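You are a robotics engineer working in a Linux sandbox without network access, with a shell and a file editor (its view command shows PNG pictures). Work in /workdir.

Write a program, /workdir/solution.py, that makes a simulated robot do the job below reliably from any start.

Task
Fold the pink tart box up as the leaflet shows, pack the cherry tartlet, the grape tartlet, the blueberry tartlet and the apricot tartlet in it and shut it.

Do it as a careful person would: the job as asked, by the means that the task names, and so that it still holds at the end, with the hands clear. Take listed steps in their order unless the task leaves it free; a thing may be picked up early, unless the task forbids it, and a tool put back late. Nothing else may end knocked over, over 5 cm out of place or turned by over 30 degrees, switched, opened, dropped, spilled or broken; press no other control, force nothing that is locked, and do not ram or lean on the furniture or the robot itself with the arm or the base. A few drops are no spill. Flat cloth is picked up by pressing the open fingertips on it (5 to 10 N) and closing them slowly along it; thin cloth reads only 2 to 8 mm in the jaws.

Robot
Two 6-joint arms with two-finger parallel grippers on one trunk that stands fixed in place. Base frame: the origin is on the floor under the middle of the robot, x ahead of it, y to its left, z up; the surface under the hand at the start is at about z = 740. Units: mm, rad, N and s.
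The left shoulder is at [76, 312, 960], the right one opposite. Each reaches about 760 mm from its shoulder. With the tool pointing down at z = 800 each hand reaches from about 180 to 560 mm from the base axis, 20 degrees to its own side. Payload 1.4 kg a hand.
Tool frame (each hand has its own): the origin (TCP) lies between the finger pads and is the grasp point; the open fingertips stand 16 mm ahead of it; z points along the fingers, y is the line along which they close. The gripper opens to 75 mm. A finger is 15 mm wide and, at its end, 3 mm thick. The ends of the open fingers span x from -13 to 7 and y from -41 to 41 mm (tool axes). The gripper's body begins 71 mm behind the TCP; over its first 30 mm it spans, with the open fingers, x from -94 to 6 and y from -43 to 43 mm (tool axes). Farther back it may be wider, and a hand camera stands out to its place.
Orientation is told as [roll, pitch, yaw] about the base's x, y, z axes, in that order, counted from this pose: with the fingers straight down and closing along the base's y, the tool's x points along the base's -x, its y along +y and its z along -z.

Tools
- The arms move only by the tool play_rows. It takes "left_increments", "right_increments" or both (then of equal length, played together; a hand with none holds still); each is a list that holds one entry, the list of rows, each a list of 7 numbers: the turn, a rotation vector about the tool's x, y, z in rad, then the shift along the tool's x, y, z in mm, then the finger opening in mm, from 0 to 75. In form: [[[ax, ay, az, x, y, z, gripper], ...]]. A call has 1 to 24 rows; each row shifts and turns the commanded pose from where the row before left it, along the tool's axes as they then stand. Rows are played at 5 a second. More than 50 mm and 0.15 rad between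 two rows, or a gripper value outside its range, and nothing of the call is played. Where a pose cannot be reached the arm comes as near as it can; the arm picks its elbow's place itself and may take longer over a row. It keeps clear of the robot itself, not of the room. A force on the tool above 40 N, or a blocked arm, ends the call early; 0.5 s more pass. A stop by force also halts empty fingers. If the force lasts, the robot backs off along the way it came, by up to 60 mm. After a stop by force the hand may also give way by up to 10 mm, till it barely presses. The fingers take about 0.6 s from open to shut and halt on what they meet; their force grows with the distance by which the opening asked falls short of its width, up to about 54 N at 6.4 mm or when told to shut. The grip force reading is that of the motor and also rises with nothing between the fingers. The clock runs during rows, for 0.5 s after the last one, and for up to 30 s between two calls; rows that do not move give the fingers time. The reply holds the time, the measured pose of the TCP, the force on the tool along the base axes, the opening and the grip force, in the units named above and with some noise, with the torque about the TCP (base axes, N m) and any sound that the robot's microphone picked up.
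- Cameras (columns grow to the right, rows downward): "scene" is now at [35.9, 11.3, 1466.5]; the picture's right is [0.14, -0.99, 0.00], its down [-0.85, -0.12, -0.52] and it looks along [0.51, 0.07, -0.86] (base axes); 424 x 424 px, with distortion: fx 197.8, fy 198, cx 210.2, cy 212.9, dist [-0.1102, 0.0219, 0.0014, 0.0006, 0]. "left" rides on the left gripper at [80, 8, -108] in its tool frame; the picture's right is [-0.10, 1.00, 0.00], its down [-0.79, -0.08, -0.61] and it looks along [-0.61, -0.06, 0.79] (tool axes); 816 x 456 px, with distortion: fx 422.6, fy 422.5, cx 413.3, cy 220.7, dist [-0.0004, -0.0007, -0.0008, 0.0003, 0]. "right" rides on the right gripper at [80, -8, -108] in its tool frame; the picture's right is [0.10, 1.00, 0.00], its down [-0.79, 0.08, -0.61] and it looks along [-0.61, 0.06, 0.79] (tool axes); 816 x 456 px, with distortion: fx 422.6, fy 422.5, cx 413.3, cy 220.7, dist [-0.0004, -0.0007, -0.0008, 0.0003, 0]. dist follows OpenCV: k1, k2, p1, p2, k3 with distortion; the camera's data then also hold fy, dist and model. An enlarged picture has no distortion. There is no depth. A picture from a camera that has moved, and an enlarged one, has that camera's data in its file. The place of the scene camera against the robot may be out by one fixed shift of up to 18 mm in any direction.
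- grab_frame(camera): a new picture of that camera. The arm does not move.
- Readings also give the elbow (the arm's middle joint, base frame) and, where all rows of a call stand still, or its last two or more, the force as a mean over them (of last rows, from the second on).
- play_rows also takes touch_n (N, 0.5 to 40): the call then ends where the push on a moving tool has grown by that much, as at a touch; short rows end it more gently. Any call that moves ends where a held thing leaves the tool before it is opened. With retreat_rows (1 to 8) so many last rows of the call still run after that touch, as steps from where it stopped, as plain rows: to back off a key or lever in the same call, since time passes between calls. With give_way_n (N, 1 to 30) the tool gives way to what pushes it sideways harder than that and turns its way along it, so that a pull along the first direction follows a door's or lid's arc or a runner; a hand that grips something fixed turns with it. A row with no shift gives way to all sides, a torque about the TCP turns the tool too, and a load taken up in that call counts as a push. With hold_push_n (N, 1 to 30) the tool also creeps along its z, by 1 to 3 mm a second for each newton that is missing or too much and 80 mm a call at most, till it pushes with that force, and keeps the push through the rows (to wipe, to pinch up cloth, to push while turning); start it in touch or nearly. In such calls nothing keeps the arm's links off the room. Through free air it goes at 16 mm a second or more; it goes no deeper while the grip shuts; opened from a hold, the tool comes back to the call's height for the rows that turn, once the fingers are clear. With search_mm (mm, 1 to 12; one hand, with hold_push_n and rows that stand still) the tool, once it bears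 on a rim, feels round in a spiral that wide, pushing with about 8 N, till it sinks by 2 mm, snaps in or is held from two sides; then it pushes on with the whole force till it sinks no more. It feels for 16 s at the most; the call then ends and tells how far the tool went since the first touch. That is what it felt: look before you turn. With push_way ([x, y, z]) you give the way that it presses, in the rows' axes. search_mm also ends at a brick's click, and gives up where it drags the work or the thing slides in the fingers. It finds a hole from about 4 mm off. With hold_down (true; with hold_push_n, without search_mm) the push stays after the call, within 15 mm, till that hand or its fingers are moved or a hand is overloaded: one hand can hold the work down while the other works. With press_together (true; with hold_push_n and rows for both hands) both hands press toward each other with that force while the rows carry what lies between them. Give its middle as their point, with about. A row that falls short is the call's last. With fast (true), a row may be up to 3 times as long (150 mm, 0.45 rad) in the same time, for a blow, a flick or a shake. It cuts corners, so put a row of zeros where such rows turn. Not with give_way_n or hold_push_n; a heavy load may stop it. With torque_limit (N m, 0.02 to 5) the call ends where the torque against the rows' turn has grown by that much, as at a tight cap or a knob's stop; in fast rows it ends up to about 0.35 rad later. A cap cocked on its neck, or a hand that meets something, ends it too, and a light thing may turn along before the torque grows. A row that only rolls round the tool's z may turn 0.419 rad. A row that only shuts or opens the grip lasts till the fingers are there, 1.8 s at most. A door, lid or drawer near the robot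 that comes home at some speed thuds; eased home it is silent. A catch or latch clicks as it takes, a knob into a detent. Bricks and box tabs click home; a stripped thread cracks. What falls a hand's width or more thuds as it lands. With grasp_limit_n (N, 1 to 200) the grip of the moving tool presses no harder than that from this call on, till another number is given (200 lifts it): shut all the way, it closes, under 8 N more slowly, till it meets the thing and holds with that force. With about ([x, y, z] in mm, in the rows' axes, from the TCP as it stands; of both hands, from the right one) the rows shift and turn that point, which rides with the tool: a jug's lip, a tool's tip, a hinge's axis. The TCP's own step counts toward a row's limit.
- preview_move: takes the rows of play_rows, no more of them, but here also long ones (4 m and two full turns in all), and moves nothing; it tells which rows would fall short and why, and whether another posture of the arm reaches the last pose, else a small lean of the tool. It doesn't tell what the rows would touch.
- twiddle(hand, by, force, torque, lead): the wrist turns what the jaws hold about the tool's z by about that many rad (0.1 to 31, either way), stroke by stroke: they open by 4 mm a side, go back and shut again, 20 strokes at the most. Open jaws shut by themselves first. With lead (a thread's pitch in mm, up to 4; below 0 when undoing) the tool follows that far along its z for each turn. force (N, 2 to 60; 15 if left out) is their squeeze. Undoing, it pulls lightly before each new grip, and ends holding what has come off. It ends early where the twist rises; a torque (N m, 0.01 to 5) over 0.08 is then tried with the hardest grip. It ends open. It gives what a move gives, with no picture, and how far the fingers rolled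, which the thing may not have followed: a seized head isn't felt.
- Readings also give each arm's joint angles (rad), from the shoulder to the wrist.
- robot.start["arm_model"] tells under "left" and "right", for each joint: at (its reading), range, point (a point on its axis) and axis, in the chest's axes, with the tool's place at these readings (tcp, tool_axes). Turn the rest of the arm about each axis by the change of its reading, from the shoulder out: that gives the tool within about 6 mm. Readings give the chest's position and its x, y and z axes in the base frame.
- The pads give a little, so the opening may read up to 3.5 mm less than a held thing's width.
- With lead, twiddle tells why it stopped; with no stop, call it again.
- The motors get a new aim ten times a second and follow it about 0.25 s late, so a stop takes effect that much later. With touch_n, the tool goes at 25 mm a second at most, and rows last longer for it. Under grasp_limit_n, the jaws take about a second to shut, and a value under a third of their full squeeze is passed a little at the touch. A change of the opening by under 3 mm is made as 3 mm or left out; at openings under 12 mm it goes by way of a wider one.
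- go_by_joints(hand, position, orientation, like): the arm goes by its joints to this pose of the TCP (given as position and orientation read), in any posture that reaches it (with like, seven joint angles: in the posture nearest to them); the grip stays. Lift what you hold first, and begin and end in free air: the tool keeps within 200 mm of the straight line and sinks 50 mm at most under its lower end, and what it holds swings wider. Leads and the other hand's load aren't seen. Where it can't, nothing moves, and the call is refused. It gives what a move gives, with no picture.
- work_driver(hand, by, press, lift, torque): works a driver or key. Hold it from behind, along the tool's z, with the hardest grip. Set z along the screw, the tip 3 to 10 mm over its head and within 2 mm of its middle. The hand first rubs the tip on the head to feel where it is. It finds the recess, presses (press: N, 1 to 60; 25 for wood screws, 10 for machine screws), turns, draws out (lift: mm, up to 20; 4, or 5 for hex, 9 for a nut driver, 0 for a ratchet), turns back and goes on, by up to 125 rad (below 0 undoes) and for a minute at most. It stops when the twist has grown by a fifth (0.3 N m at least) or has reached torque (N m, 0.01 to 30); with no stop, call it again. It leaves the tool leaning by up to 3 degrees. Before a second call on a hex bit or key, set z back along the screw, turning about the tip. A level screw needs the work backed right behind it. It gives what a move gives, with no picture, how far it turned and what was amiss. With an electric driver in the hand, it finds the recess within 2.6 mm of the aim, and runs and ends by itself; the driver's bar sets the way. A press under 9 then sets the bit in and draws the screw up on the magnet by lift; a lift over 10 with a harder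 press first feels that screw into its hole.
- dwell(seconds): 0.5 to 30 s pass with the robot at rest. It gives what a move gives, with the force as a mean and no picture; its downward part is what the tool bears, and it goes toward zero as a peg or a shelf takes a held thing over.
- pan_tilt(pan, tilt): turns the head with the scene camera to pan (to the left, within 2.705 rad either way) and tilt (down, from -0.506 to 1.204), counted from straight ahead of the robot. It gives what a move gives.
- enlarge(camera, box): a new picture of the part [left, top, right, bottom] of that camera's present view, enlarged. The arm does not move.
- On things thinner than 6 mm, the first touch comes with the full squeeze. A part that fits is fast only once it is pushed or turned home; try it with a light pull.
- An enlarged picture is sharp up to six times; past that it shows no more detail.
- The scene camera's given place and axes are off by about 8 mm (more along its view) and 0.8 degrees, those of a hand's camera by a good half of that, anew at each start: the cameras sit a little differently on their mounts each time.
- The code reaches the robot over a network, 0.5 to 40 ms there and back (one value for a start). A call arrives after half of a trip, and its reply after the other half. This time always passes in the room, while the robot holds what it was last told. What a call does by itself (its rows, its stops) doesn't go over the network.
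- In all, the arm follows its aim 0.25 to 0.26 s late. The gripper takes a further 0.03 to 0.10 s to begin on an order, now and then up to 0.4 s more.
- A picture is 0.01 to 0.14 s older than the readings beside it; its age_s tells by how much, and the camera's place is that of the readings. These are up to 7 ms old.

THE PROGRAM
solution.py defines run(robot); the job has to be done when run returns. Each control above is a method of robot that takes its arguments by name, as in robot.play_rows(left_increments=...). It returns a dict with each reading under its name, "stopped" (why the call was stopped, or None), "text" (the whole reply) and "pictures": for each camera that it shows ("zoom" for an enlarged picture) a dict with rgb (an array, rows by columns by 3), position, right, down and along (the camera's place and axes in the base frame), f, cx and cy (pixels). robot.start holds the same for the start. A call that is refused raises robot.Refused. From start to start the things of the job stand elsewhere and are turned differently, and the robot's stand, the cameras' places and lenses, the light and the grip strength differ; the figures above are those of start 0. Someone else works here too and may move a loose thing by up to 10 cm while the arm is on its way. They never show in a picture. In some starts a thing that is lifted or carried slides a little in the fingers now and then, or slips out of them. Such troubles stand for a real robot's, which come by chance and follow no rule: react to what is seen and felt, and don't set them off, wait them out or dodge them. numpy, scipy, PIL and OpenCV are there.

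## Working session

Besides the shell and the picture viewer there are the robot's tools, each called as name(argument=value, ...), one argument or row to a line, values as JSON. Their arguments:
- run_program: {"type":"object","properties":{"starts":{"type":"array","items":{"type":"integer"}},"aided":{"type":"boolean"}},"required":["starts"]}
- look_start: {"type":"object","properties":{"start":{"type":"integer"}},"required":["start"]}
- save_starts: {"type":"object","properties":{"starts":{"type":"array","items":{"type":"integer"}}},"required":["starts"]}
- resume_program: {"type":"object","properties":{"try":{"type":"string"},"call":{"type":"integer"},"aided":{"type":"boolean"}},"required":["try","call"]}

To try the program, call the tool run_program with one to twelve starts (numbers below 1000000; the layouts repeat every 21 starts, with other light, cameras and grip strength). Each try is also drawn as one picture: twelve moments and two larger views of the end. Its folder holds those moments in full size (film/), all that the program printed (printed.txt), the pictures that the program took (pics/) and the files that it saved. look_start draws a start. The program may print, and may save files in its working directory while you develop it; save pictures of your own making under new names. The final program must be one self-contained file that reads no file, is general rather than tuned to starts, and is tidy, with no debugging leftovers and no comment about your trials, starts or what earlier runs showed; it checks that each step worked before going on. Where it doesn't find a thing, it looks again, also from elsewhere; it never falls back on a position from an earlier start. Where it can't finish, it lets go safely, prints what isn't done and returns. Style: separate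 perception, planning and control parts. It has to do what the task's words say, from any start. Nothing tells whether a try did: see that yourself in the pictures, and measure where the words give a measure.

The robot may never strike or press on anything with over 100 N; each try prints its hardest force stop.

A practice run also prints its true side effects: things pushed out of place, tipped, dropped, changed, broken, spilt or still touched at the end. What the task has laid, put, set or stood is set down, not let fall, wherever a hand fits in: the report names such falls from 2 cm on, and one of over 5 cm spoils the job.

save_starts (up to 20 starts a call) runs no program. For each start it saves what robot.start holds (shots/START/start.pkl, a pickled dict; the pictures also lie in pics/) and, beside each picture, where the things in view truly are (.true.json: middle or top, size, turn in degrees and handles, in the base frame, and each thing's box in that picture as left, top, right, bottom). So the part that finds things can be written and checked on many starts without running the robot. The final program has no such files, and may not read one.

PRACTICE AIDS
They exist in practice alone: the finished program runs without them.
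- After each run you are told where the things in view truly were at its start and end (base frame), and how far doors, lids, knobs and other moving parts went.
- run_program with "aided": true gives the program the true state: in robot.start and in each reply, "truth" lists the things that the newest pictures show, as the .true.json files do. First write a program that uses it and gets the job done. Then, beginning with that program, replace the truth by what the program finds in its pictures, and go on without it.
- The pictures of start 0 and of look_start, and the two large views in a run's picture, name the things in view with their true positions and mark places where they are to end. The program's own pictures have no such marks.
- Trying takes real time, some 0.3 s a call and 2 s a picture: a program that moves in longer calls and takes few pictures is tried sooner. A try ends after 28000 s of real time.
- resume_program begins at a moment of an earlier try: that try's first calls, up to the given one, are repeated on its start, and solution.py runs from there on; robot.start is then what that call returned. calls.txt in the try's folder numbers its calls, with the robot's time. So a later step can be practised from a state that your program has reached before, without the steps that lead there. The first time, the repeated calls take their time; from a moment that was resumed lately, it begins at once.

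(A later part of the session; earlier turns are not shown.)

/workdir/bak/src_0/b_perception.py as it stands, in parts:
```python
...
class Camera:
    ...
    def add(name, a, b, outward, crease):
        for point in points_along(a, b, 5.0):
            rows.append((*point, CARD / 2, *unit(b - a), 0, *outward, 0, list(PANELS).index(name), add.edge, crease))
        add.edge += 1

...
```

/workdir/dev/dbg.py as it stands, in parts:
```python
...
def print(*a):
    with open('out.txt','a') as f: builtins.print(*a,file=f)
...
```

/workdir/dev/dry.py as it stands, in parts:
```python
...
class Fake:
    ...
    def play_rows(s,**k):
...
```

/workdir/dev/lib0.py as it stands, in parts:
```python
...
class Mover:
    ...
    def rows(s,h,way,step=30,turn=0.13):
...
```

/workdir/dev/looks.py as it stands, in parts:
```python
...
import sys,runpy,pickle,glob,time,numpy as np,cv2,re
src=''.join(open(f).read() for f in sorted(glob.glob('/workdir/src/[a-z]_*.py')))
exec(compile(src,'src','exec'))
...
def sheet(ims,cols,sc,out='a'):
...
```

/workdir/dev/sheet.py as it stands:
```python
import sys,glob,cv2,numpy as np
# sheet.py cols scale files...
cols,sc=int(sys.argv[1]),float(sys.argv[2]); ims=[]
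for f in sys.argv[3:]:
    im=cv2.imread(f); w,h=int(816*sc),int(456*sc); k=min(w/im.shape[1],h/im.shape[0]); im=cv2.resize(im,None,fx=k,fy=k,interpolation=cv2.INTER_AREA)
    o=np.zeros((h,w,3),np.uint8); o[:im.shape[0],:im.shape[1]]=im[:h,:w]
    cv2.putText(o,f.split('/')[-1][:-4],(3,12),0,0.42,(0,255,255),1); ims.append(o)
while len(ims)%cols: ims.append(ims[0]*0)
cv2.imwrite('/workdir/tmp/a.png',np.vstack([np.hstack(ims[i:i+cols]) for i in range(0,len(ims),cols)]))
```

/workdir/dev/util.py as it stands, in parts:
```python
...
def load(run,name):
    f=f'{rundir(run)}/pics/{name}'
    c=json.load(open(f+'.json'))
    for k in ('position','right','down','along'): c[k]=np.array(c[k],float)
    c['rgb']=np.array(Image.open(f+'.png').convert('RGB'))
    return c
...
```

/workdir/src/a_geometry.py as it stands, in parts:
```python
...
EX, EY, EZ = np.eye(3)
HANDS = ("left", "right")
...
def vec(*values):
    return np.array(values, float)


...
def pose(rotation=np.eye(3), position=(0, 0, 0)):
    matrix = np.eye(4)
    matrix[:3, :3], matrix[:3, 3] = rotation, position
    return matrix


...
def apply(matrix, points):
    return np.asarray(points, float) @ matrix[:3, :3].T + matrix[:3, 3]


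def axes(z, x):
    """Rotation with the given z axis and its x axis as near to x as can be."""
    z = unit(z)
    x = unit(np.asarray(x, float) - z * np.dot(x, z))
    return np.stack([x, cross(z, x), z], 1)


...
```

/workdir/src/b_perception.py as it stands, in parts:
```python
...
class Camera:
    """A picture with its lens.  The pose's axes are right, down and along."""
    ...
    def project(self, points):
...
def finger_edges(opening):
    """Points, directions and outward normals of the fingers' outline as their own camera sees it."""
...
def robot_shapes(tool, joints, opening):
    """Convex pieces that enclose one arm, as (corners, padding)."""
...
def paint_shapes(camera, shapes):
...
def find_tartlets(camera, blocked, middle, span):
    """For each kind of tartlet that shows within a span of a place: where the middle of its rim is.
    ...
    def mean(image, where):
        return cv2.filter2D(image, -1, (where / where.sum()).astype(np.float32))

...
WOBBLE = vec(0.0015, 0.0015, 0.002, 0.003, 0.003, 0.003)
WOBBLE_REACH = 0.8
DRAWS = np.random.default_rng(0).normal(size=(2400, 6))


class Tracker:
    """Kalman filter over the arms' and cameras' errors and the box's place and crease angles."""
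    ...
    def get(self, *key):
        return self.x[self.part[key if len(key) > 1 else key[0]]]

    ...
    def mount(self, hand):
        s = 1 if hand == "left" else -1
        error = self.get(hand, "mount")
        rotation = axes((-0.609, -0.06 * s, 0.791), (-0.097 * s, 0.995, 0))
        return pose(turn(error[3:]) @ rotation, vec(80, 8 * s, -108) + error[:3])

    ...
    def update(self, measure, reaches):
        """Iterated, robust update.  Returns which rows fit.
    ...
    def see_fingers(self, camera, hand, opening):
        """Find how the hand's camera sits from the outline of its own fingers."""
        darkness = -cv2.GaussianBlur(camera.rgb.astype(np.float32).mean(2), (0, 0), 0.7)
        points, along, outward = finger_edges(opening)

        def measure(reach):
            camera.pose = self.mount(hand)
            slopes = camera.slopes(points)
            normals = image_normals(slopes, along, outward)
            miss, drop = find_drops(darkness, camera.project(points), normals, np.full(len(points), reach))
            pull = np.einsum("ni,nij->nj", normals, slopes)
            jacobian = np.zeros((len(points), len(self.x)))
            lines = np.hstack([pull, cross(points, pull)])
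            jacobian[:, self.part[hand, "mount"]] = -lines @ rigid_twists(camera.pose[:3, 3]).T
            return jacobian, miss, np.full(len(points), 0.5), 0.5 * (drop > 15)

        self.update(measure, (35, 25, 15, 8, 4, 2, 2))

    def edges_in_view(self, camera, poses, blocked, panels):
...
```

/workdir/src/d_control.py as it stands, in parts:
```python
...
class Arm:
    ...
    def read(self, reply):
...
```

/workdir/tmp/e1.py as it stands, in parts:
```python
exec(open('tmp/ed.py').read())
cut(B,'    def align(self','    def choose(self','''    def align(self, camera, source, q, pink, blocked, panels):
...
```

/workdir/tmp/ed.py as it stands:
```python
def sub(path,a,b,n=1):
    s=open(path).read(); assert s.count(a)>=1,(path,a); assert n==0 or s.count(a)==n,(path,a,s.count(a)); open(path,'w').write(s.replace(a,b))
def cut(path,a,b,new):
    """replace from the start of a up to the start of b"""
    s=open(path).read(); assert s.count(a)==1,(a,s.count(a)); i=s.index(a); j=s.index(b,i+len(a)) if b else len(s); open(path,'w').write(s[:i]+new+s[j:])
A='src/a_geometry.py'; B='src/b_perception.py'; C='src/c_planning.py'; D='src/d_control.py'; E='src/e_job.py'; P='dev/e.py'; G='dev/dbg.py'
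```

View /workdir/tmp/a.png

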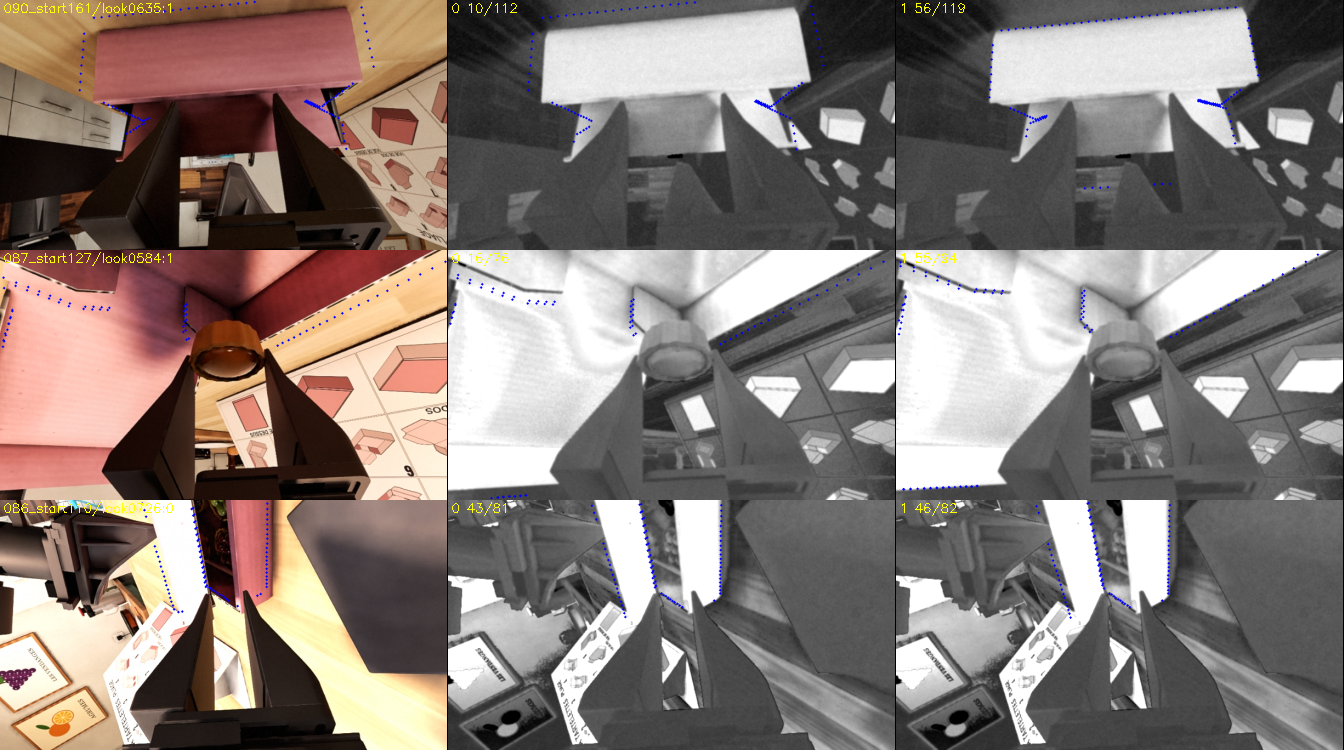

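```bash
cd /workdir; cat > solution.py <<'E'
def run(robot):
    def show(r, tag):
        print(tag, {k: r[k] for k in r if k.startswith('left_') or k in ('clock', 'stopped')})
        print('   ', [(t['name'], t['centre'], t.get('tilt')) for t in r.get('truth') or [] if 'tartlet' in t['name']])
    show(robot.start, 'start')
    show(robot.grab_frame(camera='left'), 'before')
    show(robot.play_rows(left_increments=[[[0.0] * 6 + [0]] * 7], grasp_limit_n=2.0), 'closed')
    show(robot.grab_frame(camera='left'), 'after')
E
grep -E "grasp|held|tarts|set " runs/090_start158/out.txt | cut -c1-130
```

```text
  tarts#543 h a[218 197 783]e[-7 -9 12] g[263 285 783]e[ -7 -10  12] c[339 247 780]e[-8 -9  9] b[293 159 782]e[-8 -8 11]
  grasp cherry [ 0.24 -0.19 -1.44]
  tarts#545 l c[344 254 774]e[-3 -2  3] b[300 166 773]e[-1 -1  2]
  tarts#547 l c[344 254 773]e[-3 -2  2]
  held 47.5 2.5 [347.0, 258.0, 762.0] inbox[-47.61 378.23  22.  ] tilt0
  tarts#564 l c[410 -95 765]e[-3 -4  3]
  set [413.0, -91.0, 753.0] inbox[24.47 30.43 13.  ] tilt0
  grasp grape [ 0.   -0.37 -0.04]
  tarts#566 l a[220 208 774]e[-5  2  3] g[264 295 775]e[-6  0  4]
  tarts#568 l g[265 295 774]e[-5  0  3]
  held 47.2 2.4 [270.0, 296.0, 762.0] inbox[-125.26  414.88   22.  ] tilt0
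  tarts#586 l g[352 -97 769]e[-4 -6  7] c[409 -97 768]e[-4 -6  6]
  set [356.0, -91.0, 753.0] inbox[-32.52  29.44  13.  ] tilt0
  grasp blueberry [ 0.4  -0.81 -1.75]
  tarts#588 l b[298 166 774]e[-3 -1  3]
  tarts#592 l b[298 165 773]e[-3 -2  2]
  held 47.5 2.3 [301.0, 167.0, 762.0] inbox[-92.01 286.44  22.  ] tilt0
  tarts#610 l b[ 347 -164  766]e[-5 -3  4]
  set [352.0, -161.0, 753.0] inbox[-35.3  -40.62  13.  ] tilt0
  grasp apricot None
  grasp apricot [-0.24 -0.97 -0.16]
  tarts#612 l a[219 206 776]e[-6  0  5]
  tarts#614 l a[219 206 775]e[-6  0  4]
  held 47.2 2.0 [225.0, 207.0, 762.0] inbox[-168.7   325.11   22.  ] tilt0
  tarts#624 l a[347 252 776]e[-5 -3  5]
  set [352.0, 255.0, 762.0] inbox[-42.56 375.31  22.  ] tilt0
  grasp apricot [ 0.48 -0.31 -0.61]
  tarts#626 l a[348 252 774]e[-4 -3  3]
  tarts#628 l a[349 252 774]e[-3 -3  3]
  held 47.5 2.1 [350.0, 252.0, 762.0] inbox[-44.5  372.28  22.  ] tilt0
  tarts#646 l a[ 418 -164  766]e[-6 -4  4]
  set [424.0, -160.0, 753.0] inbox[ 36.68 -38.37  13.  ] tilt0
```

resume_program(
  try="089_start158",
  call=602,
  aided=true,
)

```text
start 158: the program ran to its end; ended at 1049 s after 3 calls; force stops 0; side effects: grape tartlet is still touched; picture: runs/091_start158/film.png
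truly, at the start (base frame, mm): pink tart box middle [360.0, -191.0, 742.0], turned 180.0 degrees; cherry tartlet middle [347.0, 256.0, 762.0], turned 153.0 degrees; pink tart box inside top [360.0, -193.0, 743.0], turned 180.0 degrees; grape tartlet middle [270.0, 295.0, 762.0], turned 176.0 degrees; blueberry tartlet middle [301.0, 167.0, 762.0], turned -161.0 degrees; apricot tartlet middle [225.0, 206.0, 762.0], turned -138.0 degrees; pastry board middle [286.0, 231.0, 746.0], turned 153.0 degrees; pink tart box right front ear middle [254.0, -79.0, 741.0], turned to 0.0 degrees (shut 90.0, open 0.0); pink tart box wall top middle [360.0, -52.0, 741.0], turned to -0.0 degrees (shut 90.0, open 0.0); pink tart box front wall middle [360.0, -80.0, 741.0], turned to 0.0 degrees (shut 90.0, open 0.0); pink tart box inner wall middle [360.0, -25.0, 741.0], turned to -0.0 degrees (shut 90.0, open 0.0); pink tart box right side middle [254.0, -191.0, 742.0], turned to -0.0 degrees (shut 90.0, open 0.0); pink tart box left front ear middle [466.0, -79.0, 741.0], turned to 0.0 degrees (shut 90.0, open 0.0); pink tart box left side middle [466.0, -191.0, 742.0], turned to -0.0 degrees (shut 90.0, open 0.0); pink tart box right back ear middle [254.0, -302.0, 742.0], turned to -0.0 degrees (shut 90.0, open 0.0); pink tart box back wall middle [360.0, -303.0, 742.0], turned to -0.0 degrees (shut 90.0, open 0.0)
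truly, at the end (base frame, mm): pink tart box middle [390.0, -122.0, 741.0], turned 179.0 degrees; cherry tartlet middle [419.0, -102.0, 753.0], turned 79.0 degrees; pink tart box inside top [390.0, -123.0, 743.0], turned 179.0 degrees; grape tartlet middle [269.0, 295.0, 762.0], turned 176.0 degrees; blueberry tartlet middle [301.0, 167.0, 762.0], turned -161.0 degrees; apricot tartlet middle [225.0, 206.0, 762.0], turned -138.0 degrees; pastry board middle [286.0, 231.0, 746.0], turned 153.0 degrees; pink tart box lid flap middle [386.0, -387.0, 876.0], turned to 58.2 degrees (shut 90.0, open 0.0); pink tart box right lid wing middle [310.0, -310.0, 830.0], turned to 90.4 degrees (shut 90.0, open 0.0); pink tart box lid middle [387.0, -318.0, 812.0], turned to -0.8 degrees (shut 90.0, open 0.0); pink tart box left lid wing middle [463.0, -312.0, 830.0], turned to 90.7 degrees (shut 90.0, open 0.0); pink tart box right back ear middle [335.0, -206.0, 765.0], turned to 87.0 degrees (shut 90.0, open 0.0); pink tart box back wall middle [388.0, -229.0, 755.0], turned to 33.2 degrees (shut 90.0, open 0.0); pink tart box left back ear middle [443.0, -205.0, 766.0], turned to 91.0 degrees (shut 90.0, open 0.0); pink tart box right side middle [309.0, -121.0, 766.0], turned to 91.1 degrees (shut 90.0, open 0.0); pink tart box front wall middle [391.0, -35.0, 766.0], turned to 89.4 degrees (shut 90.0, open 0.0)
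truly, parts that move: pink tart box right front ear turns from 90 (shut) to 0 (open) degrees: 0 at the start, -77.9 to 152.1 on the way, 89.6 at the end; pink tart box wall top turns from 90 (shut) to 0 (open) degrees: -0 at the start, -0.2 to 98.3 on the way, 90.4 at the end; pink tart box front wall turns from 90 (shut) to 0 (open) degrees: 0 at the start, 0 to 90.6 on the way, 89.4 at the end; pink tart box inner wall turns from 90 (shut) to 0 (open) degrees: -0 at the start, -0 to 107.6 on the way, 88.8 at the end; pink tart box right side turns from 90 (shut) to 0 (open) degrees: -0 at the start, -0 to 160.7 on the way, 91.1 at the end; pink tart box left front ear turns from 90 (shut) to 0 (open) degrees: 0 at the start, -18.1 to 144 on the way, 89.6 at the end; pink tart box left side turns from 90 (shut) to 0 (open) degrees: -0 at the start, -0 to 142.7 on the way, 89.2 at the end; pink tart box right back ear turns from 90 (shut) to 0 (open) degrees: -0 at the start, -77.9 to 152.5 on the way, 87 at the end
start {'stopped': None, 'clock': 1043.8, 'left_position': [255.3, 305.1, 784.0], 'left_orientation': [-0.002, -0.071, -0.811], 'left_contact_force': [2.7, -0.1, -2.3], 'left_mean force': [2.64, 0.09, -1.77], 'left_wrist_torque': [-0.04, -0.08, 0.04], 'left_opening': 57.6, 'left_grip_force': 0.2, 'left_joint angles': [0.08, 0.131, 0.0, 2.564, 0.394, 1.52, -0.73], 'left_elbow': [113.8, 296.2, 1222.0]}
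    [('cherry tartlet', [419.0, -102.0, 753.0], 0), ('grape tartlet', [270.0, 295.0, 762.0], 0), ('blueberry tartlet', [301.0, 167.0, 762.0], 0), ('apricot tartlet', [225.0, 206.0, 762.0], 0)]
before {'stopped': None}
    [('cherry tartlet', [419.0, -102.0, 753.0], 0), ('grape tartlet', [270.0, 295.0, 762.0], 0), ('blueberry tartlet', [301.0, 167.0, 762.0], 0), ('apricot tartlet', [225.0, 206.0, 762.0], 0)]
closed {'stopped': None, 'clock': 1049.3, 'left_position': [254.2, 307.7, 787.0], 'left_orientation': [0.007, -0.061, -0.815], 'left_contact_force': [0.4, 0.2, 3.0], 'left_mean force': [1.57, 0.1, 0.57], 'left_wrist_torque': [0.06, 0.15, -0.01], 'left_opening': 0.0, 'left_grip_force': 0.1, 'left_joint angles': [0.082, 0.117, 0.0, 2.562, 0.412, 1.536, -0.731], 'left_elbow': [111.0, 296.1, 1222.0]}
    [('cherry tartlet', [419.0, -102.0, 753.0], 0), ('grape tartlet', [269.0, 295.0, 762.0], 0), ('blueberry tartlet', [301.0, 167.0, 762.0], 0), ('apricot tartlet', [225.0, 206.0, 762.0], 0)]
after {'stopped': None}
    [('cherry tartlet', [419.0, -102.0, 753.0], 0), ('grape tartlet', [269.0, 295.0, 762.0], 0), ('blueberry tartlet', [301.0, 167.0, 762.0], 0), ('apricot tartlet', [225.0, 206.0, 762.0], 0)]
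```

```bash
cd /workdir; ls runs/091_start158/pics | tail; python3 dev/sheet.py 2 0.7 runs/089_start158/pics/{666,670}_left.png $(ls runs/091_start158/pics/*left.png | tail -2); sed -n 274,341p src/b_perception.py; python3 - <<'E'
import pickle
L=pickle.load(open('runs/090_start158/log.pkl','rb'))
for i in range(564,575):
    n,k,r=L[i]; print(i+1,n,r.get('left_position'),r.get('left_orientation'),r.get('left_opening'))
E
```

```text
662_left.json
662_left.png
665_left.json
665_left.png
def find_tartlets(camera, blocked, middle, span):
    """For each kind of tartlet that shows within a span of a place: where the middle of its rim is.

    A tartlet is a ring of crust; its kind is told by the redness, yellowness and roughness of what fills it.
    """
    scale, height, corner = 2, TABLE + BOARD + TART_HEIGHT - OUTLINE_DEPTH, middle[:2] - span
    pixels = top_pixels(camera, corner, (2 * span, 2 * span), scale, height)
    red, green, blue = np.log(top_view(camera, pixels) + 12).transpose(2, 0, 1)
    shown = (camera.shows(pixels) & (sample(blocked, pixels, 0) == 0)).astype(np.float32)
    x, y = scale * (np.indices((37, 37)) - 18)
    radius, sector = np.hypot(x, y), np.floor(np.arctan2(y, x) / (np.pi / 4)) % 8

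    def mean(image, where):
        return cv2.filter2D(image, -1, (where / where.sum()).astype(np.float32))

    crust, inside, rim = np.clip(red - blue, 0, 1.1), radius < 15, abs(radius - 23.5) < 2.5
    rims = np.array([mean(crust, (sector == k) & rim) for k in range(8)])
    crust_or_unseen = np.maximum(crust, 0.8 * (1 - shown))
    around = np.array([mean(crust_or_unseen, (sector == k) & (abs(radius - 33) < 2.5)) for k in range(8)])
    broken, hidden = np.maximum(0.7 - np.sort(rims, 0)[1], 0), mean(shown, radius < 24) < 0.8
    roundness = np.sort(rims - around, 0)[3:6].mean(0) - broken - hidden
    roughness = np.abs(green - cv2.GaussianBlur(green, (0, 0), 2))
    filling, ring = (np.dstack([mean(red - green, where), mean(green - blue, where)]) for where in (inside, rim))
    looks = np.dstack([filling, np.log(np.maximum(2 * mean(roughness, inside), 0.07))])
    odd = np.linalg.norm((looks - FILLINGS[:, None, None]) / FILLING_SPREADS[:, None, None], axis=3)
    plain = np.linalg.norm(filling - ring, axis=2) < 0.1
    scores = np.minimum(roundness, 0.2 + 0.3 * roundness) - 0.04 * odd - (odd > 4.5) - plain
    found, grid = {}, corner + scale * np.indices(roundness.shape).transpose(1, 2, 0)
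    while scores.max() > 0.04:
        kind, row, column = np.unravel_index(scores.argmax(), scores.shape)
        place, share = fit_tartlet(camera, blocked, vec(*grid[row, column], height))
        if share > 0.55:
            found[TARTLETS[kind]], scores[kind] = place + EZ * OUTLINE_DEPTH, -1
        scores[:, np.linalg.norm(grid - grid[row, column], axis=2) < (45 if share > 0.55 else 12)] = -1
    return found


def fit_tartlet(camera, blocked, guess):
    """The middle of a tartlet's rim from its outline, and the share of that outline that fits.

    The outline's radius may be a little off, too; a filling that is more orange than the crust counts as crust.
    """
    angles = np.linspace(0, 2 * np.pi, 90, endpoint=False)
    outward = np.c_[np.cos(angles), np.sin(angles), 0 * angles]
    rgb = camera.rgb.astype(np.float32)
    image = cv2.GaussianBlur(100 * np.log((rgb[..., 0] + 40) / (rgb[..., 2] + 40)), (0, 0), 1.0)
    image = np.minimum(image, np.median(sample(image, camera.project(guess + 24 * outward))) + 8)
    change, doubt, share = np.zeros(4), vec(10, 10, 6, 0.35), 0.0
    for reach in (12, 9, 6, 4, 3, 3):
        points = guess + change[:3] + (TART_RADIUS + change[3]) * outward
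        pixels = camera.project(points)
        wall_shows = (unit(camera.pose[:3, 3] - points) * (outward - TART_TAPER * EZ)).sum(1) > 0
        seen = camera.shows(pixels) & (sample(blocked, pixels, 0) == 0) & ~wall_shows
        if seen.sum() < 15:
            return guess, 0.0
        slopes = camera.slopes(points[seen])
        normals = image_normals(slopes, cross(EZ, outward[seen]), outward[seen])
        pull = np.einsum("ni,nij->nj", normals, slopes)
        size = np.linalg.norm(pull, axis=1)
        miss, drop = find_drops(image, pixels[seen], normals, reach * np.linalg.norm(pull[:, :2], axis=1), blocked)
        pull, miss, step = np.c_[pull, (pull * outward[seen]).sum(1)] / size[:, None], miss / size, np.zeros(4)
        for _ in range(4):
            weights = (drop > 6) * 0.5 / (1 + ((miss - pull @ step) / max(2, reach / 2)) ** 2) ** 2
            information = np.diag(doubt ** -2.0) + pull.T @ (pull * weights[:, None])
            step = np.linalg.solve(information, pull.T @ (weights * miss) - change / doubt ** 2)
        change, share = change + step, ((drop > 6) & (np.abs(miss - pull @ step) < 1.6)).mean()
    return guess + change[:3], share

565 play_rows [265.1, 289.5, 839.3] [-0.005, -0.002, -0.354] 74.5
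566 grab_frame None None None
567 play_rows [264.4, 299.5, 800.1] [-0.007, 0.007, -0.361] 74.5
568 grab_frame None None None
569 play_rows [264.7, 299.5, 773.4] [-0.009, 0.011, -0.365] 74.5
570 play_rows [266.9, 299.2, 774.0] [-0.005, 0.0, -0.353] 74.5
571 play_rows [265.3, 298.0, 775.9] [-0.006, 0.003, -0.358] 74.5
572 play_rows [264.5, 298.3, 775.8] [-0.007, 0.005, -0.356] 57.6
573 play_rows [264.0, 298.1, 776.0] [-0.007, 0.007, -0.356] 47.2
574 play_rows [268.1, 299.1, 804.6] [-0.003, -0.002, -0.351] 47.2
575 play_rows [349.5, -96.4, 833.2] [-0.022, 0.0, -0.028] 47.2
```

View /workdir/tmp/a.png

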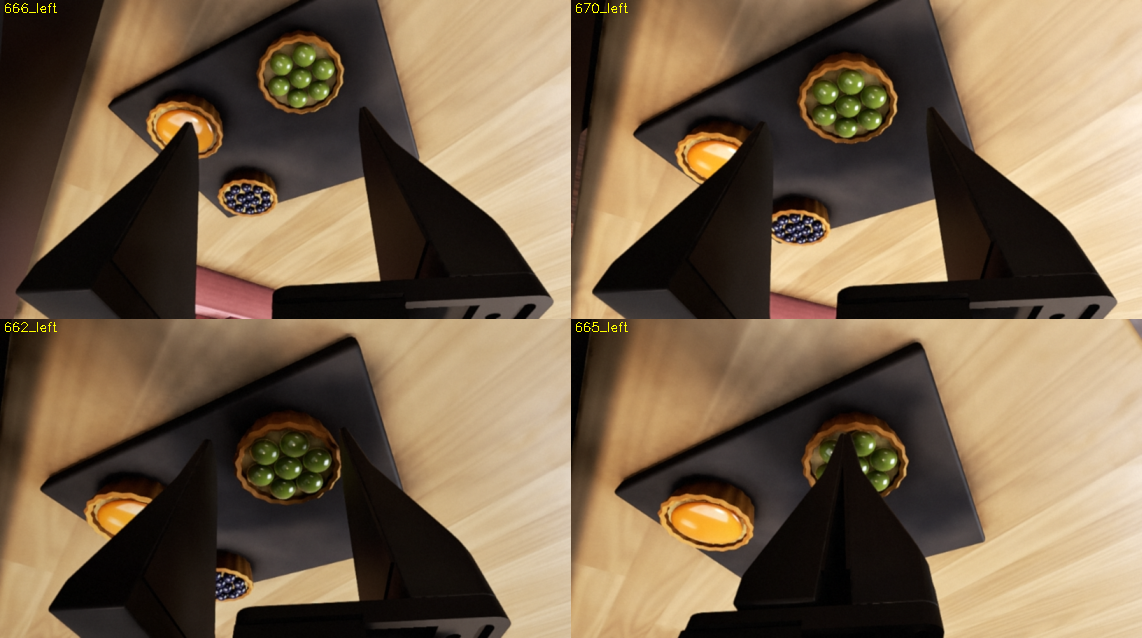

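```bash
cd /workdir; cat > tmp/l3.py <<'E'
import json
exec(open('dev/looks.py').read())
d,cam,T,E=load('runs/090_start158/look0564.pkl'); print('mount',T.get('left','mount'))
s=1; nominal=pose(axes((-0.609,-0.06,0.791),(-0.097,0.995,0)),vec(80,8,-108))
def pic(f):
    j=json.load(open(f+'.json')); j['rgb']=cv2.imread(f+'.png')[...,::-1].copy(); c=Camera(j); return c,c.given@np.linalg.inv(nominal)
for f in ['089_start158/pics/%d_left'%n for n in (628,632,666,670,683,687,699,703,815,819,846,850,862,866)]+['091_start158/pics/662_left']:
    c,tool=pic('runs/'+f); c.pose=tool@T.mount('left'); bl=paint_shapes(c,robot_shapes(tool,np.zeros((7,3)),72)[-2:])
    o=[]
    for dz in (0,-8,8):
        c.pose=pose(position=EZ*dz)@tool@T.mount('left')
        r=find_tartlets(c,bl,apply(tool,(0,0,30)),60); k=min(r,key=lambda k:np.linalg.norm(r[k][:2]-tool[:2,3])) if r else None
        o.append(k and f'{k[0]}{(r[k]-EZ*dz).round(1)}')
    print(f[-8:],'tcp',tool[:3,3].round(),*o)
E
python3 tmp/l3.py
```

```text
mount [-8.5   4.39  9.86 -0.   -0.01 -0.  ]
628_left tcp [322. 258. 841.] c[347.6 255.3 773.3] c[346.6 255.5 774.6] c[348.5 255.  772.3]
632_left tcp [335. 257. 806.] c[344.7 256.5 772.4] c[344.1 256.7 773.1] c[345.2 256.4 772.1]
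666_left tcp [250. 290. 843.] g[263.9 292.1 776. ] g[263.5 292.6 777.2] g[264.4 291.6 774.7]
670_left tcp [256. 299. 810.] g[259.9 292.8 774.4] g[259.5 293.3 775.3] g[260.2 292.2 773.4]
683_left tcp [254. 292. 842.] g[262.6 292.3 775.8] g[262.1 292.6 777. ] g[262.9 291.9 774.7]
687_left tcp [253. 296. 811.] g[259.7 291.  774.9] g[259.3 291.4 775.8] g[260.2 290.5 773.8]
699_left tcp [249. 285. 843.] g[259.  288.7 775.9] g[258.6 289.1 777.1] g[259.4 288.3 774.6]
703_left tcp [250. 293. 811.] g[255.1 289.3 774.8] g[254.7 289.7 775.7] g[255.4 288.9 773.9]
815_left tcp [222. 205. 793.] a[220.  206.9 775.7] a[219.9 207.1 776.5] a[225.1 199.7 757.9]
819_left tcp [227. 192. 845.] a[223.1 206.4 777.6] a[223.1 206.5 778.9] a[227.1 200.5 755.3]
846_left tcp [225. 181. 844.] a[222.4 201.1 776.7] a[222.3 201.2 778. ] a[226.4 195.7 754.1]
850_left tcp [222. 204. 813.] a[223.8 202.6 776.5] a[223.7 202.9 777.5] a[223.9 202.3 775.4]
862_left tcp [225. 181. 845.] a[226.2 196.5 756.4] a[221.8 201.3 777.9] a[221.9 201.1 775.2]
866_left tcp [224. 200. 792.] a[221.9 202.8 775.3] a[221.8 203.  776.2] a[222.  202.6 774.5]
662_left tcp [256. 305. 784.] g[269.5 296.3 773.2] g[269.  297.  774.1] g[269.8 296.  772.7]
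```

```bash
cd /workdir; sed -n 161,173p src/b_perception.py; cat > tmp/l4.py <<'E'
import json,os
exec(open('dev/looks.py').read())
d,cam,T0,E=load('runs/090_start158/look0564.pkl')
def pic(f):
    j=json.load(open(f+'.json')); j['rgb']=cv2.imread(f+'.png')[...,::-1].copy(); return Camera(j)
ims=[]
for r in ('089_start158','090_start158'):
  for hand in ('left',):
    for f in sorted(glob.glob(f'runs/{r}/pics/0[0-9][0-9]_{hand}.png'))[1:4]:
        c=pic(f[:-4]); T=Tracker(T0.chains); T.see_fingers(c,hand,74.6); print(f,T.get(hand,'mount')*[1,1,1,1e3,1e3,1e3],np.sqrt(np.diag(T.cov))[T.part[hand,'mount']][:3])
        c.pose=T.mount(hand); im=c.rgb.copy()
        for p in c.project(finger_edges(74.6)[0]): cv2.circle(im,tuple(np.round(p).astype(int)),2,(0,255,0),-1)
        ims.append((f[5:],im))
sheet(ims,3,0.6)
E
python3 tmp/l4.py
```

```text
def finger_edges(opening):
    """Points, directions and outward normals of the fingers' outline as their own camera sees it."""
    pieces = [((6.5, 2.36, 13.3), (6.5, 6.37, -9.3), 8, EY), ((6.5, 6.97, -12.3), (6.5, 23.56, -52), 10, EY),
              ((6.5, 0.9, 14.26), (6.5, 2.1, 14.26), 3, EZ)]
    if opening > 50:
        pieces += [((-8.68, 0, 12.26), (-19.25, 0, 0.1), 5, -EY), ((-20.25, 0, -1.9), (-42.23, 0, -35), 8, -EY)]
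    rows = [np.r_[(point + EY * opening / 2) * side, np.subtract(b, a) * side, outward * side]
            for side in (vec(1, 1, 1), vec(1, -1, 1)) for a, b, count, outward in pieces
            for point in np.linspace(a, b, count)]
    return np.split(np.array(rows), 3, axis=1)


UNCLIPPED = np.float32(np.arange(256) + 30 * np.exp((np.arange(256) - 255) / 10))
runs/089_start158/pics/029_left.png [-3.42  2.73 -0.1   4.39 -5.04 -8.28] [0.6  0.84 0.5 ]
runs/089_start158/pics/032_left.png [-3.68  3.04  1.57  3.   -8.26 -4.17] [0.51 0.82 0.76]
runs/089_start158/pics/034_left.png [-4.89  3.36  3.28  2.57 -7.14 -5.05] [0.45 0.79 0.92]
runs/090_start158/pics/029_left.png [-6.63  4.    6.67 -0.52 -7.24 -1.08] [0.59 0.78 0.41]
runs/090_start158/pics/032_left.png [-8.92  4.72 10.56 -2.18 -6.89 -0.97] [0.17 0.51 0.24]
runs/090_start158/pics/034_left.png [-6.86  3.96  6.52  0.77 -6.1  -4.09] [0.64 0.81 0.8 ]
```

View /workdir/tmp/a.png

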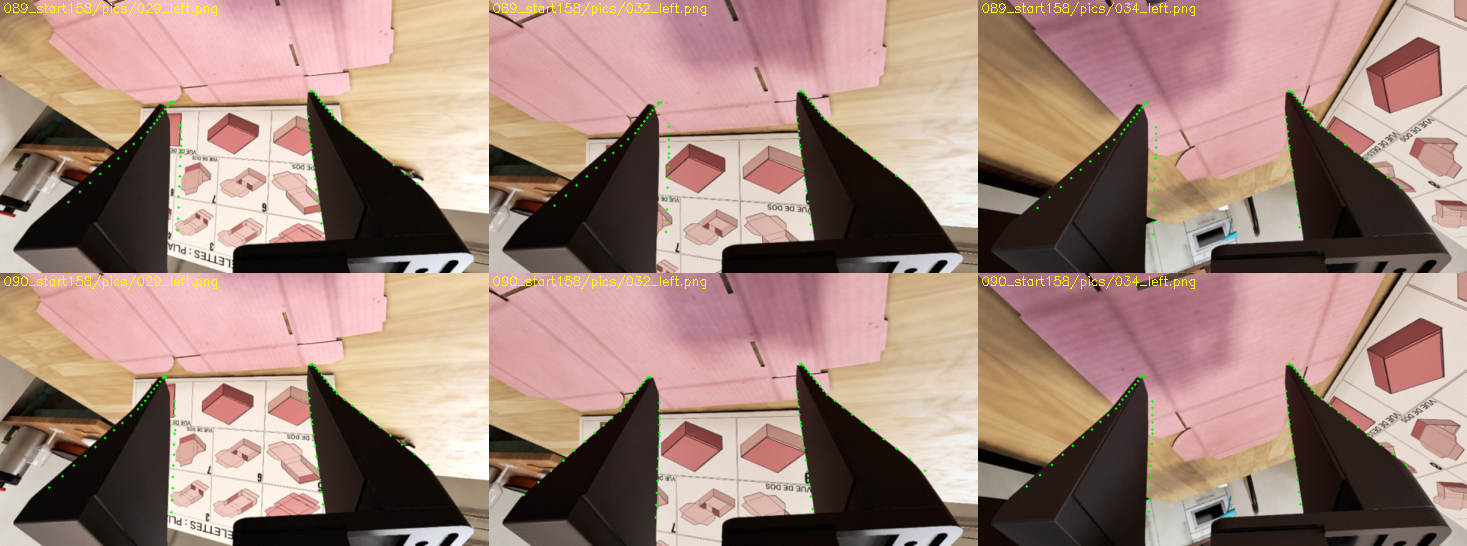

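```bash
cd /workdir; cat > tmp/e2.py <<'E'
exec(open('tmp/ed.py').read())
sub(B,'''        """Find how the hand's camera sits from the outline of its own fingers."""
''','''        """Find how the hand's camera sits from the outline of its own fingers.  Returns whether that outline fits."""
''')
sub(B,'''        self.update(measure, (35, 25, 15, 8, 4, 2, 2))
''','''        before, view, outcomes = (self.x, self.cov), self.mount(hand)[:3, 2], []
        for along in np.arange(-20, 21, 5):
            self.x, self.cov = (values.copy() for values in before)
            self.x[self.part[hand, "mount"][:3]] += along * view
            share = self.update(measure, (35, 25, 15, 8, 4, 2, 2)).mean()
            outcomes.append((share - abs(along) / 1000, (self.x, self.cov)))
        share, after = max(outcomes, key=lambda outcome: outcome[0])
        self.x, self.cov = after if share > FINGERS_FIT else before
        return share
''')
sub(B,'WOBBLE_REACH = 0.8\n','WOBBLE_REACH = 0.8\nFINGERS_FIT = 0.0\n')
E
python3 tmp/e2.py; cat > tmp/l5.py <<'E'
import json,os
exec(open('dev/looks.py').read())
O={}; exec(open('dev/looks.py').read().replace('/workdir/src/','bak/src_090/'),O)
d,cam,T0,E=load('runs/090_start158/look0564.pkl')
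def pic(f):
    j=json.load(open(f+'.json')); j['rgb']=cv2.imread(f+'.png')[...,::-1].copy(); return Camera(j)
seen=set(); rows=[]
for r in sorted(glob.glob('runs/0*'),reverse=True):
    s=r.split('start')[1]
    if (s in seen and '089' not in r) or int(r[5:8])<60: continue
    for hand in HANDS:
        fs=sorted(glob.glob(f'{r}/pics/0[0-5][0-9]_{hand}.png'))
        if len(fs)<4: continue
        seen.add(s); f=fs[1]; c=pic(f[:-4]); T=Tracker(T0.chains); sh=T.see_fingers(c,hand,74.6); To=O['Tracker'](T0.chains); To.see_fingers(c,hand,74.6)
        m=T.get(hand,'mount'); R=Tracker(T0.chains).mount(hand)[:3,:3]
        rows.append((f,sh,*(m[:3]@R),*(m[3:]@R*1e3),np.linalg.norm(m[:3]-To.get(hand,'mount')[:3])))
pickle.dump(rows,open('tmp/m.pkl','wb')); X=np.array([r[1:] for r in rows]); print(len(X),'mean',X.mean(0),'\nstd',X.std(0),'\nmax',np.abs(X).max(0),'share pct',np.percentile(X[:,0],[0,5,25,50]))
for r in rows:
    if r[1]<0.8 or r[-1]>1.2: print(r[0],np.array(r[1:]))
E
OMP_NUM_THREADS=1 python3 tmp/l5.py
```

```text
Traceback (most recent call last):
  File "/workdir/tmp/l5.py", line 14, in <module>
    seen.add(s); f=fs[1]; c=pic(f[:-4]); T=Tracker(T0.chains); sh=T.see_fingers(c,hand,74.6); To=O['Tracker'](T0.chains); To.see_fingers(c,hand,74.6)
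                                                                  ~~~~~~~~~~~~~^^^^^^^^^^^^^
  File "src", line 720, in see_fingers
  File "src", line 688, in update
  File "src", line 708, in measure
  File "src", line 283, in image_normals
ValueError: einstein sum subscripts string contains too many subscripts for operand 1
```

```bash
cd /workdir; sed -i 's/for along in np.arange(-20, 21, 5):/for nearer in np.arange(-20, 21, 5):/; s/+= along \* view/+= nearer * view/; s/share - abs(along) \/ 1000/share - abs(nearer) \/ 1000/' src/b_perception.py; OMP_NUM_THREADS=1 python3 tmp/l5.py
```

```text
122 mean [0.93 0.11 0.14 2.49 0.23 0.66 0.93 0.38] 
std [0.04 2.96 2.4  5.18 4.66 2.98 4.2  1.92] 
max [ 0.99 10.43  7.05 14.13 12.23  9.19 12.33 14.17] share pct [0.8  0.84 0.93 0.94]
runs/090_start158/pics/029_left.png [ 0.91  5.5   0.22 13.39 -6.84  3.13  0.32  4.45]
runs/089_start160/pics/039_left.png [ 0.82  3.64  2.12  5.42  2.41  4.23  2.82 14.17]
runs/089_start158/pics/029_left.png [ 0.94  5.54  0.26 13.43 -6.27  3.    0.94 12.07]
runs/082_start81/pics/029_left.png [ 0.86  5.96 -0.51  8.11  8.01  9.19  2.8   7.72]
runs/082_start69/pics/008_right.png [ 0.95  1.49  4.56 14.13  1.21 -1.37 -6.4   6.36]
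```

```bash
cd /workdir; cat > tmp/l6.py <<'E'
import json,os
exec(open('dev/looks.py').read())
d,cam,T0,E=load('runs/090_start158/look0564.pkl')
def pic(f):
    j=json.load(open(f+'.json')); j['rgb']=cv2.imread(f+'.png')[...,::-1].copy(); return Camera(j)
rows=pickle.load(open('tmp/m.pkl','rb')); ims=[]
for r in [r for r in rows if r[-1]>5]+sorted(rows,key=lambda r:r[1])[:2]:
    f=r[0]; hand='left' if 'left' in f else 'right'; c=pic(f[:-4]); T=Tracker(T0.chains); sh=T.see_fingers(c,hand,74.6)
    c.pose=T.mount(hand); im=c.rgb.copy()
    for p in c.project(finger_edges(74.6)[0]): cv2.circle(im,tuple(np.round(p).astype(int)),2,(0,255,0),-1)
    ims.append((f'{f[5:]} {sh:.2f}',im[100:]))
    o=[]
    for g in sorted(glob.glob(f[:f.rindex('/')]+f'/0[0-6][0-9]_{hand}.png'))[1:5]:
        T=Tracker(T0.chains); sh=T.see_fingers(pic(g[:-4]),hand,74.6); o.append(f"{sh:.2f}{T.get(hand,'mount')[:3].round(1)}")
    print(f[5:],*o)
sheet(ims,3,0.6)
E
OMP_NUM_THREADS=1 python3 tmp/l6.py
```

```text
089_start160/pics/039_left.png 0.82[-5.3  3.1  3. ] 0.93[-5.3  3.3  3. ] 0.75[-5.3  3.2  2.9] 0.93[-5.3  3.3  3.1]
089_start158/pics/029_left.png 0.94[-8.9  4.7 10.5] 0.85[-8.9  4.7 10.6] 0.88[-8.9  4.7 10.5] 0.93[-8.9  4.8 10.5]
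082_start81/pics/029_left.png 0.86[-5.1  5.5  6.7] 0.93[-5.   5.6  6.7] 0.88[-5.1  5.4  6.8] 0.94[-5.   5.6  6.7]
082_start69/pics/008_right.png 0.95[-12.    2.7   8.4] 0.97[-12.    2.6   8.4] 0.96[-12.    2.6   8.3] 0.95[-12.    2.8   8.4]
087_start132/pics/039_left.png 0.80[-3.1  0.5  1.9] 0.91[-3.   0.5  2. ] 0.86[-3.   0.6  1.8] 0.96[-3.   0.5  2. ]
089_start160/pics/039_left.png 0.82[-5.3  3.1  3. ] 0.93[-5.3  3.3  3. ] 0.75[-5.3  3.2  2.9] 0.93[-5.3  3.3  3.1]
```

View /workdir/tmp/a.png

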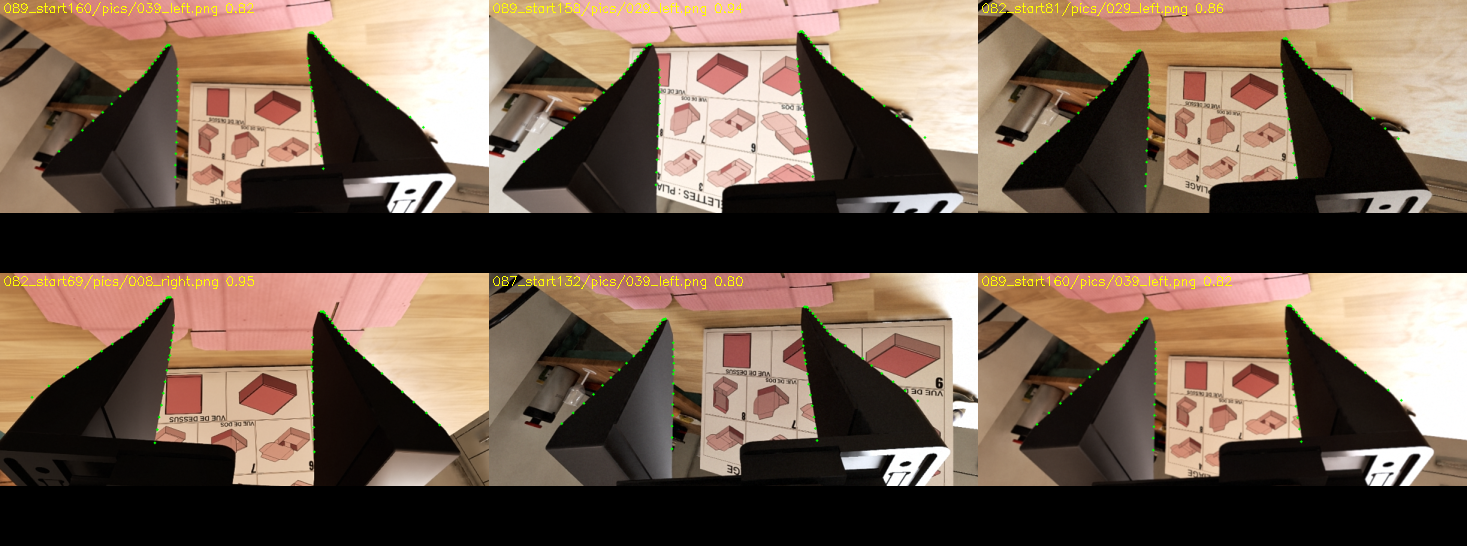

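```bash
cd /workdir; for d in runs/08[5-7]* runs/090*; do [ -f $d/out.txt ] && echo -n "$(awk '/^== CP.*pack/{p=1} p&&/ lower_lid /{n++} p&&/unclamp_box/{print n; exit}' $d/out.txt) "; done; echo; for d in runs/08[5-7]* runs/090*; do [ -f $d/out.txt ] && echo -n "$(awk '/^== CP.*pack/{p=1} p&&/unclamp_box/{u=1} u&&/^  look/{print $3; exit}' $d/out.txt) "; done; echo; grep -n "^TIP\|def finger_points" -A3 src/a_geometry.py src/c_planning.py | head -20; awk '/^slope/{n++} n==1' runs/090_start161/out.txt | cut -c1-170 | head -24
```

```text
14 14 14 14 14 14 14 14 14 14 14  14 14 14 14 14 14 14 14 14 14 14 14 14 14 14 14 14 14 14 14 14 14 
0.86 0.67 0.71 0.77 0.75 0.82 0.82 0.83 0.72 0.77 0.81  0.81 0.83 0.80 0.83 0.77 0.69 0.82 0.78 0.76 0.80 0.77 0.88 0.78 0.84 0.73 0.81 0.70 0.78 0.80 0.96 0.82 0.79 
src/a_geometry.py:177:TIP = vec(3, 0, 15)
src/a_geometry.py-178-
src/a_geometry.py-179-
src/a_geometry.py-180-class Chain:
--
src/c_planning.py:136:def finger_points(opening, sides=(1, -1)):
src/c_planning.py-137-    """Points along the edges of the fingers."""
src/c_planning.py-138-    z = np.arange(-62, 15.1, 1.0)
src/c_planning.py-139-    back = np.interp(z, (-62, -35, 0, 12.3, 15), (-60, -42.2, -19.3, -8.7, -7))
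slope 0.238 False
#615 tuck_flap r[2 3 95] e[2 -0 0] F[-1 1 -1] g0/42 | (381,-143,1)y0 lid=81 flap=91 
#616 tuck_flap l[28 148 64][-32 148 65] e[-2 -0 -1] F[4 -2 -1] g60/0 | 
  look#617 l 0.85 68c err(-1,-4,0) lid=78/81 flap=105/91! NBE=86/90 score
#618 tuck_flap r[-2 0 93] e[-2 -3 -2] F[4 1 -2] g0/42 | 
#619 tuck_flap r[-2 5 95] e[-2 1 1] F[5 0 -1] g0/42 | 
#620 tuck_flap l[-30 124 56][31 124 56] e[0 -1 -0] F[-4 2 1] g60/0 | 
  look#621 l 0.79 65c err(-1,-4,0) lid=78/81 flap=105/91! NBE=86/90 score
#622 follow_both l[-27 92 57][33 93 58] e[3 -2 1] F[-3 4 1] g60/0 r[0 2 92] e[0 -1 -2] F[-4 -0 1] g0/42 | 
#623 follow_both l[27 97 54][-33 96 55] e[-3 2 -1] F[-4 3 1] g60/0 r[2 4 96] e[2 0 1] F[3 0 -1] g0/41 | 
#624 follow_both l[29 94 54][-31 95 55] e[-1 3 -1] F[-2 4 1] g60/0 r[-1 7 95] e[-1 4 1] F[5 0 -0] g0/42 | 
#625 follow_both l[-27 91 53][33 91 54] e[3 -0 -2] F[3 -1 1] g60/0 r[1 -2 91] e[1 -5 -3] F[-4 -0 0] g0/42 | 
#626 follow_both l[-28 91 54][32 91 55] e[2 -0 -1] F[-1 0 -4] g60/0 r[-2 7 95] e[-2 3 0] F[1 -0 -3] g0/41 | 
#627 follow_both l[-28 89 59][32 89 59] e[2 -2 3] F[-0 0 -2] g60/0 r[-0 2 95] e[-0 -1 0] F[-0 1 -2] g0/41 | 
#628 follow_both l[30 87 57][-31 87 57] e[-1 -0 1] F[-1 2 2] g60/0 r[-0 4 95] e[-0 1 0] F[-0 -1 -0] g0/42 | 
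#629 follow_both l[-28 81 58][32 81 59] e[2 -2 3] F[-3 4 0] g60/0 r[2 3 96] e[2 -0 1] F[1 1 1] g0/42 | (380,-145,1)y0 
#630 follow_both l[29 83 55][-32 83 55] e[-1 0 -1] F[2 -0 1] g60/0 r[-3 3 90] e[-3 -0 -5] F[-0 -1 1] g0/42 | 
#631 follow_both l[-28 82 57][32 82 57] e[2 -1 1] F[-3 2 0] g60/0 r[2 5 97] e[2 1 3] F[0 -2 -2] g0/42 | (380,-146,1)y1 
#632 follow_both l[30 82 57][-30 82 57] e[-0 -1 1] F[-3 3 0] g60/0 r[0 3 95] e[0 -0 0] F[5 2 -1] g0/41 | 
#633 follow_both l[29 80 57][-31 80 57] e[-1 1 1] F[-3 4 1] g60/0 r[1 1 94] e[1 -3 -1] F[5 1 -2] g0/42 | (380,-147,1)y1 
#634 follow_both l[-30 72 56][30 72 56] e[-0 -2 0] F[-3 6 2] g60/0 r[-1 5 95] e[-1 1 0] F[0 -1 -2] g0/42 | (381,-155,1)y1 
  look#635 l 0.71 58c err(-1,-4,-1) lid=68/81! flap=103/91! NBE=86/90
#636 guide_flap l[-31 78 48][29 78 48] e[-1 3 -8] F[-3 5 -1] g60/0 r[-1 6 85] e[-1 -1 -3] F[-0 -1 6] g0/42 | (380,-173,1)y1 lid=80 flap=78 
#637 guide_flap l[-32 88 41][28 88 40] e[-2 12 -15] F[1 1 -2] g60/0 r[-3 7 75] e[-3 -2 -6] F[1 -3 7] g0/42 | (379,-174,1)y1 lid=84 flap=61 
```

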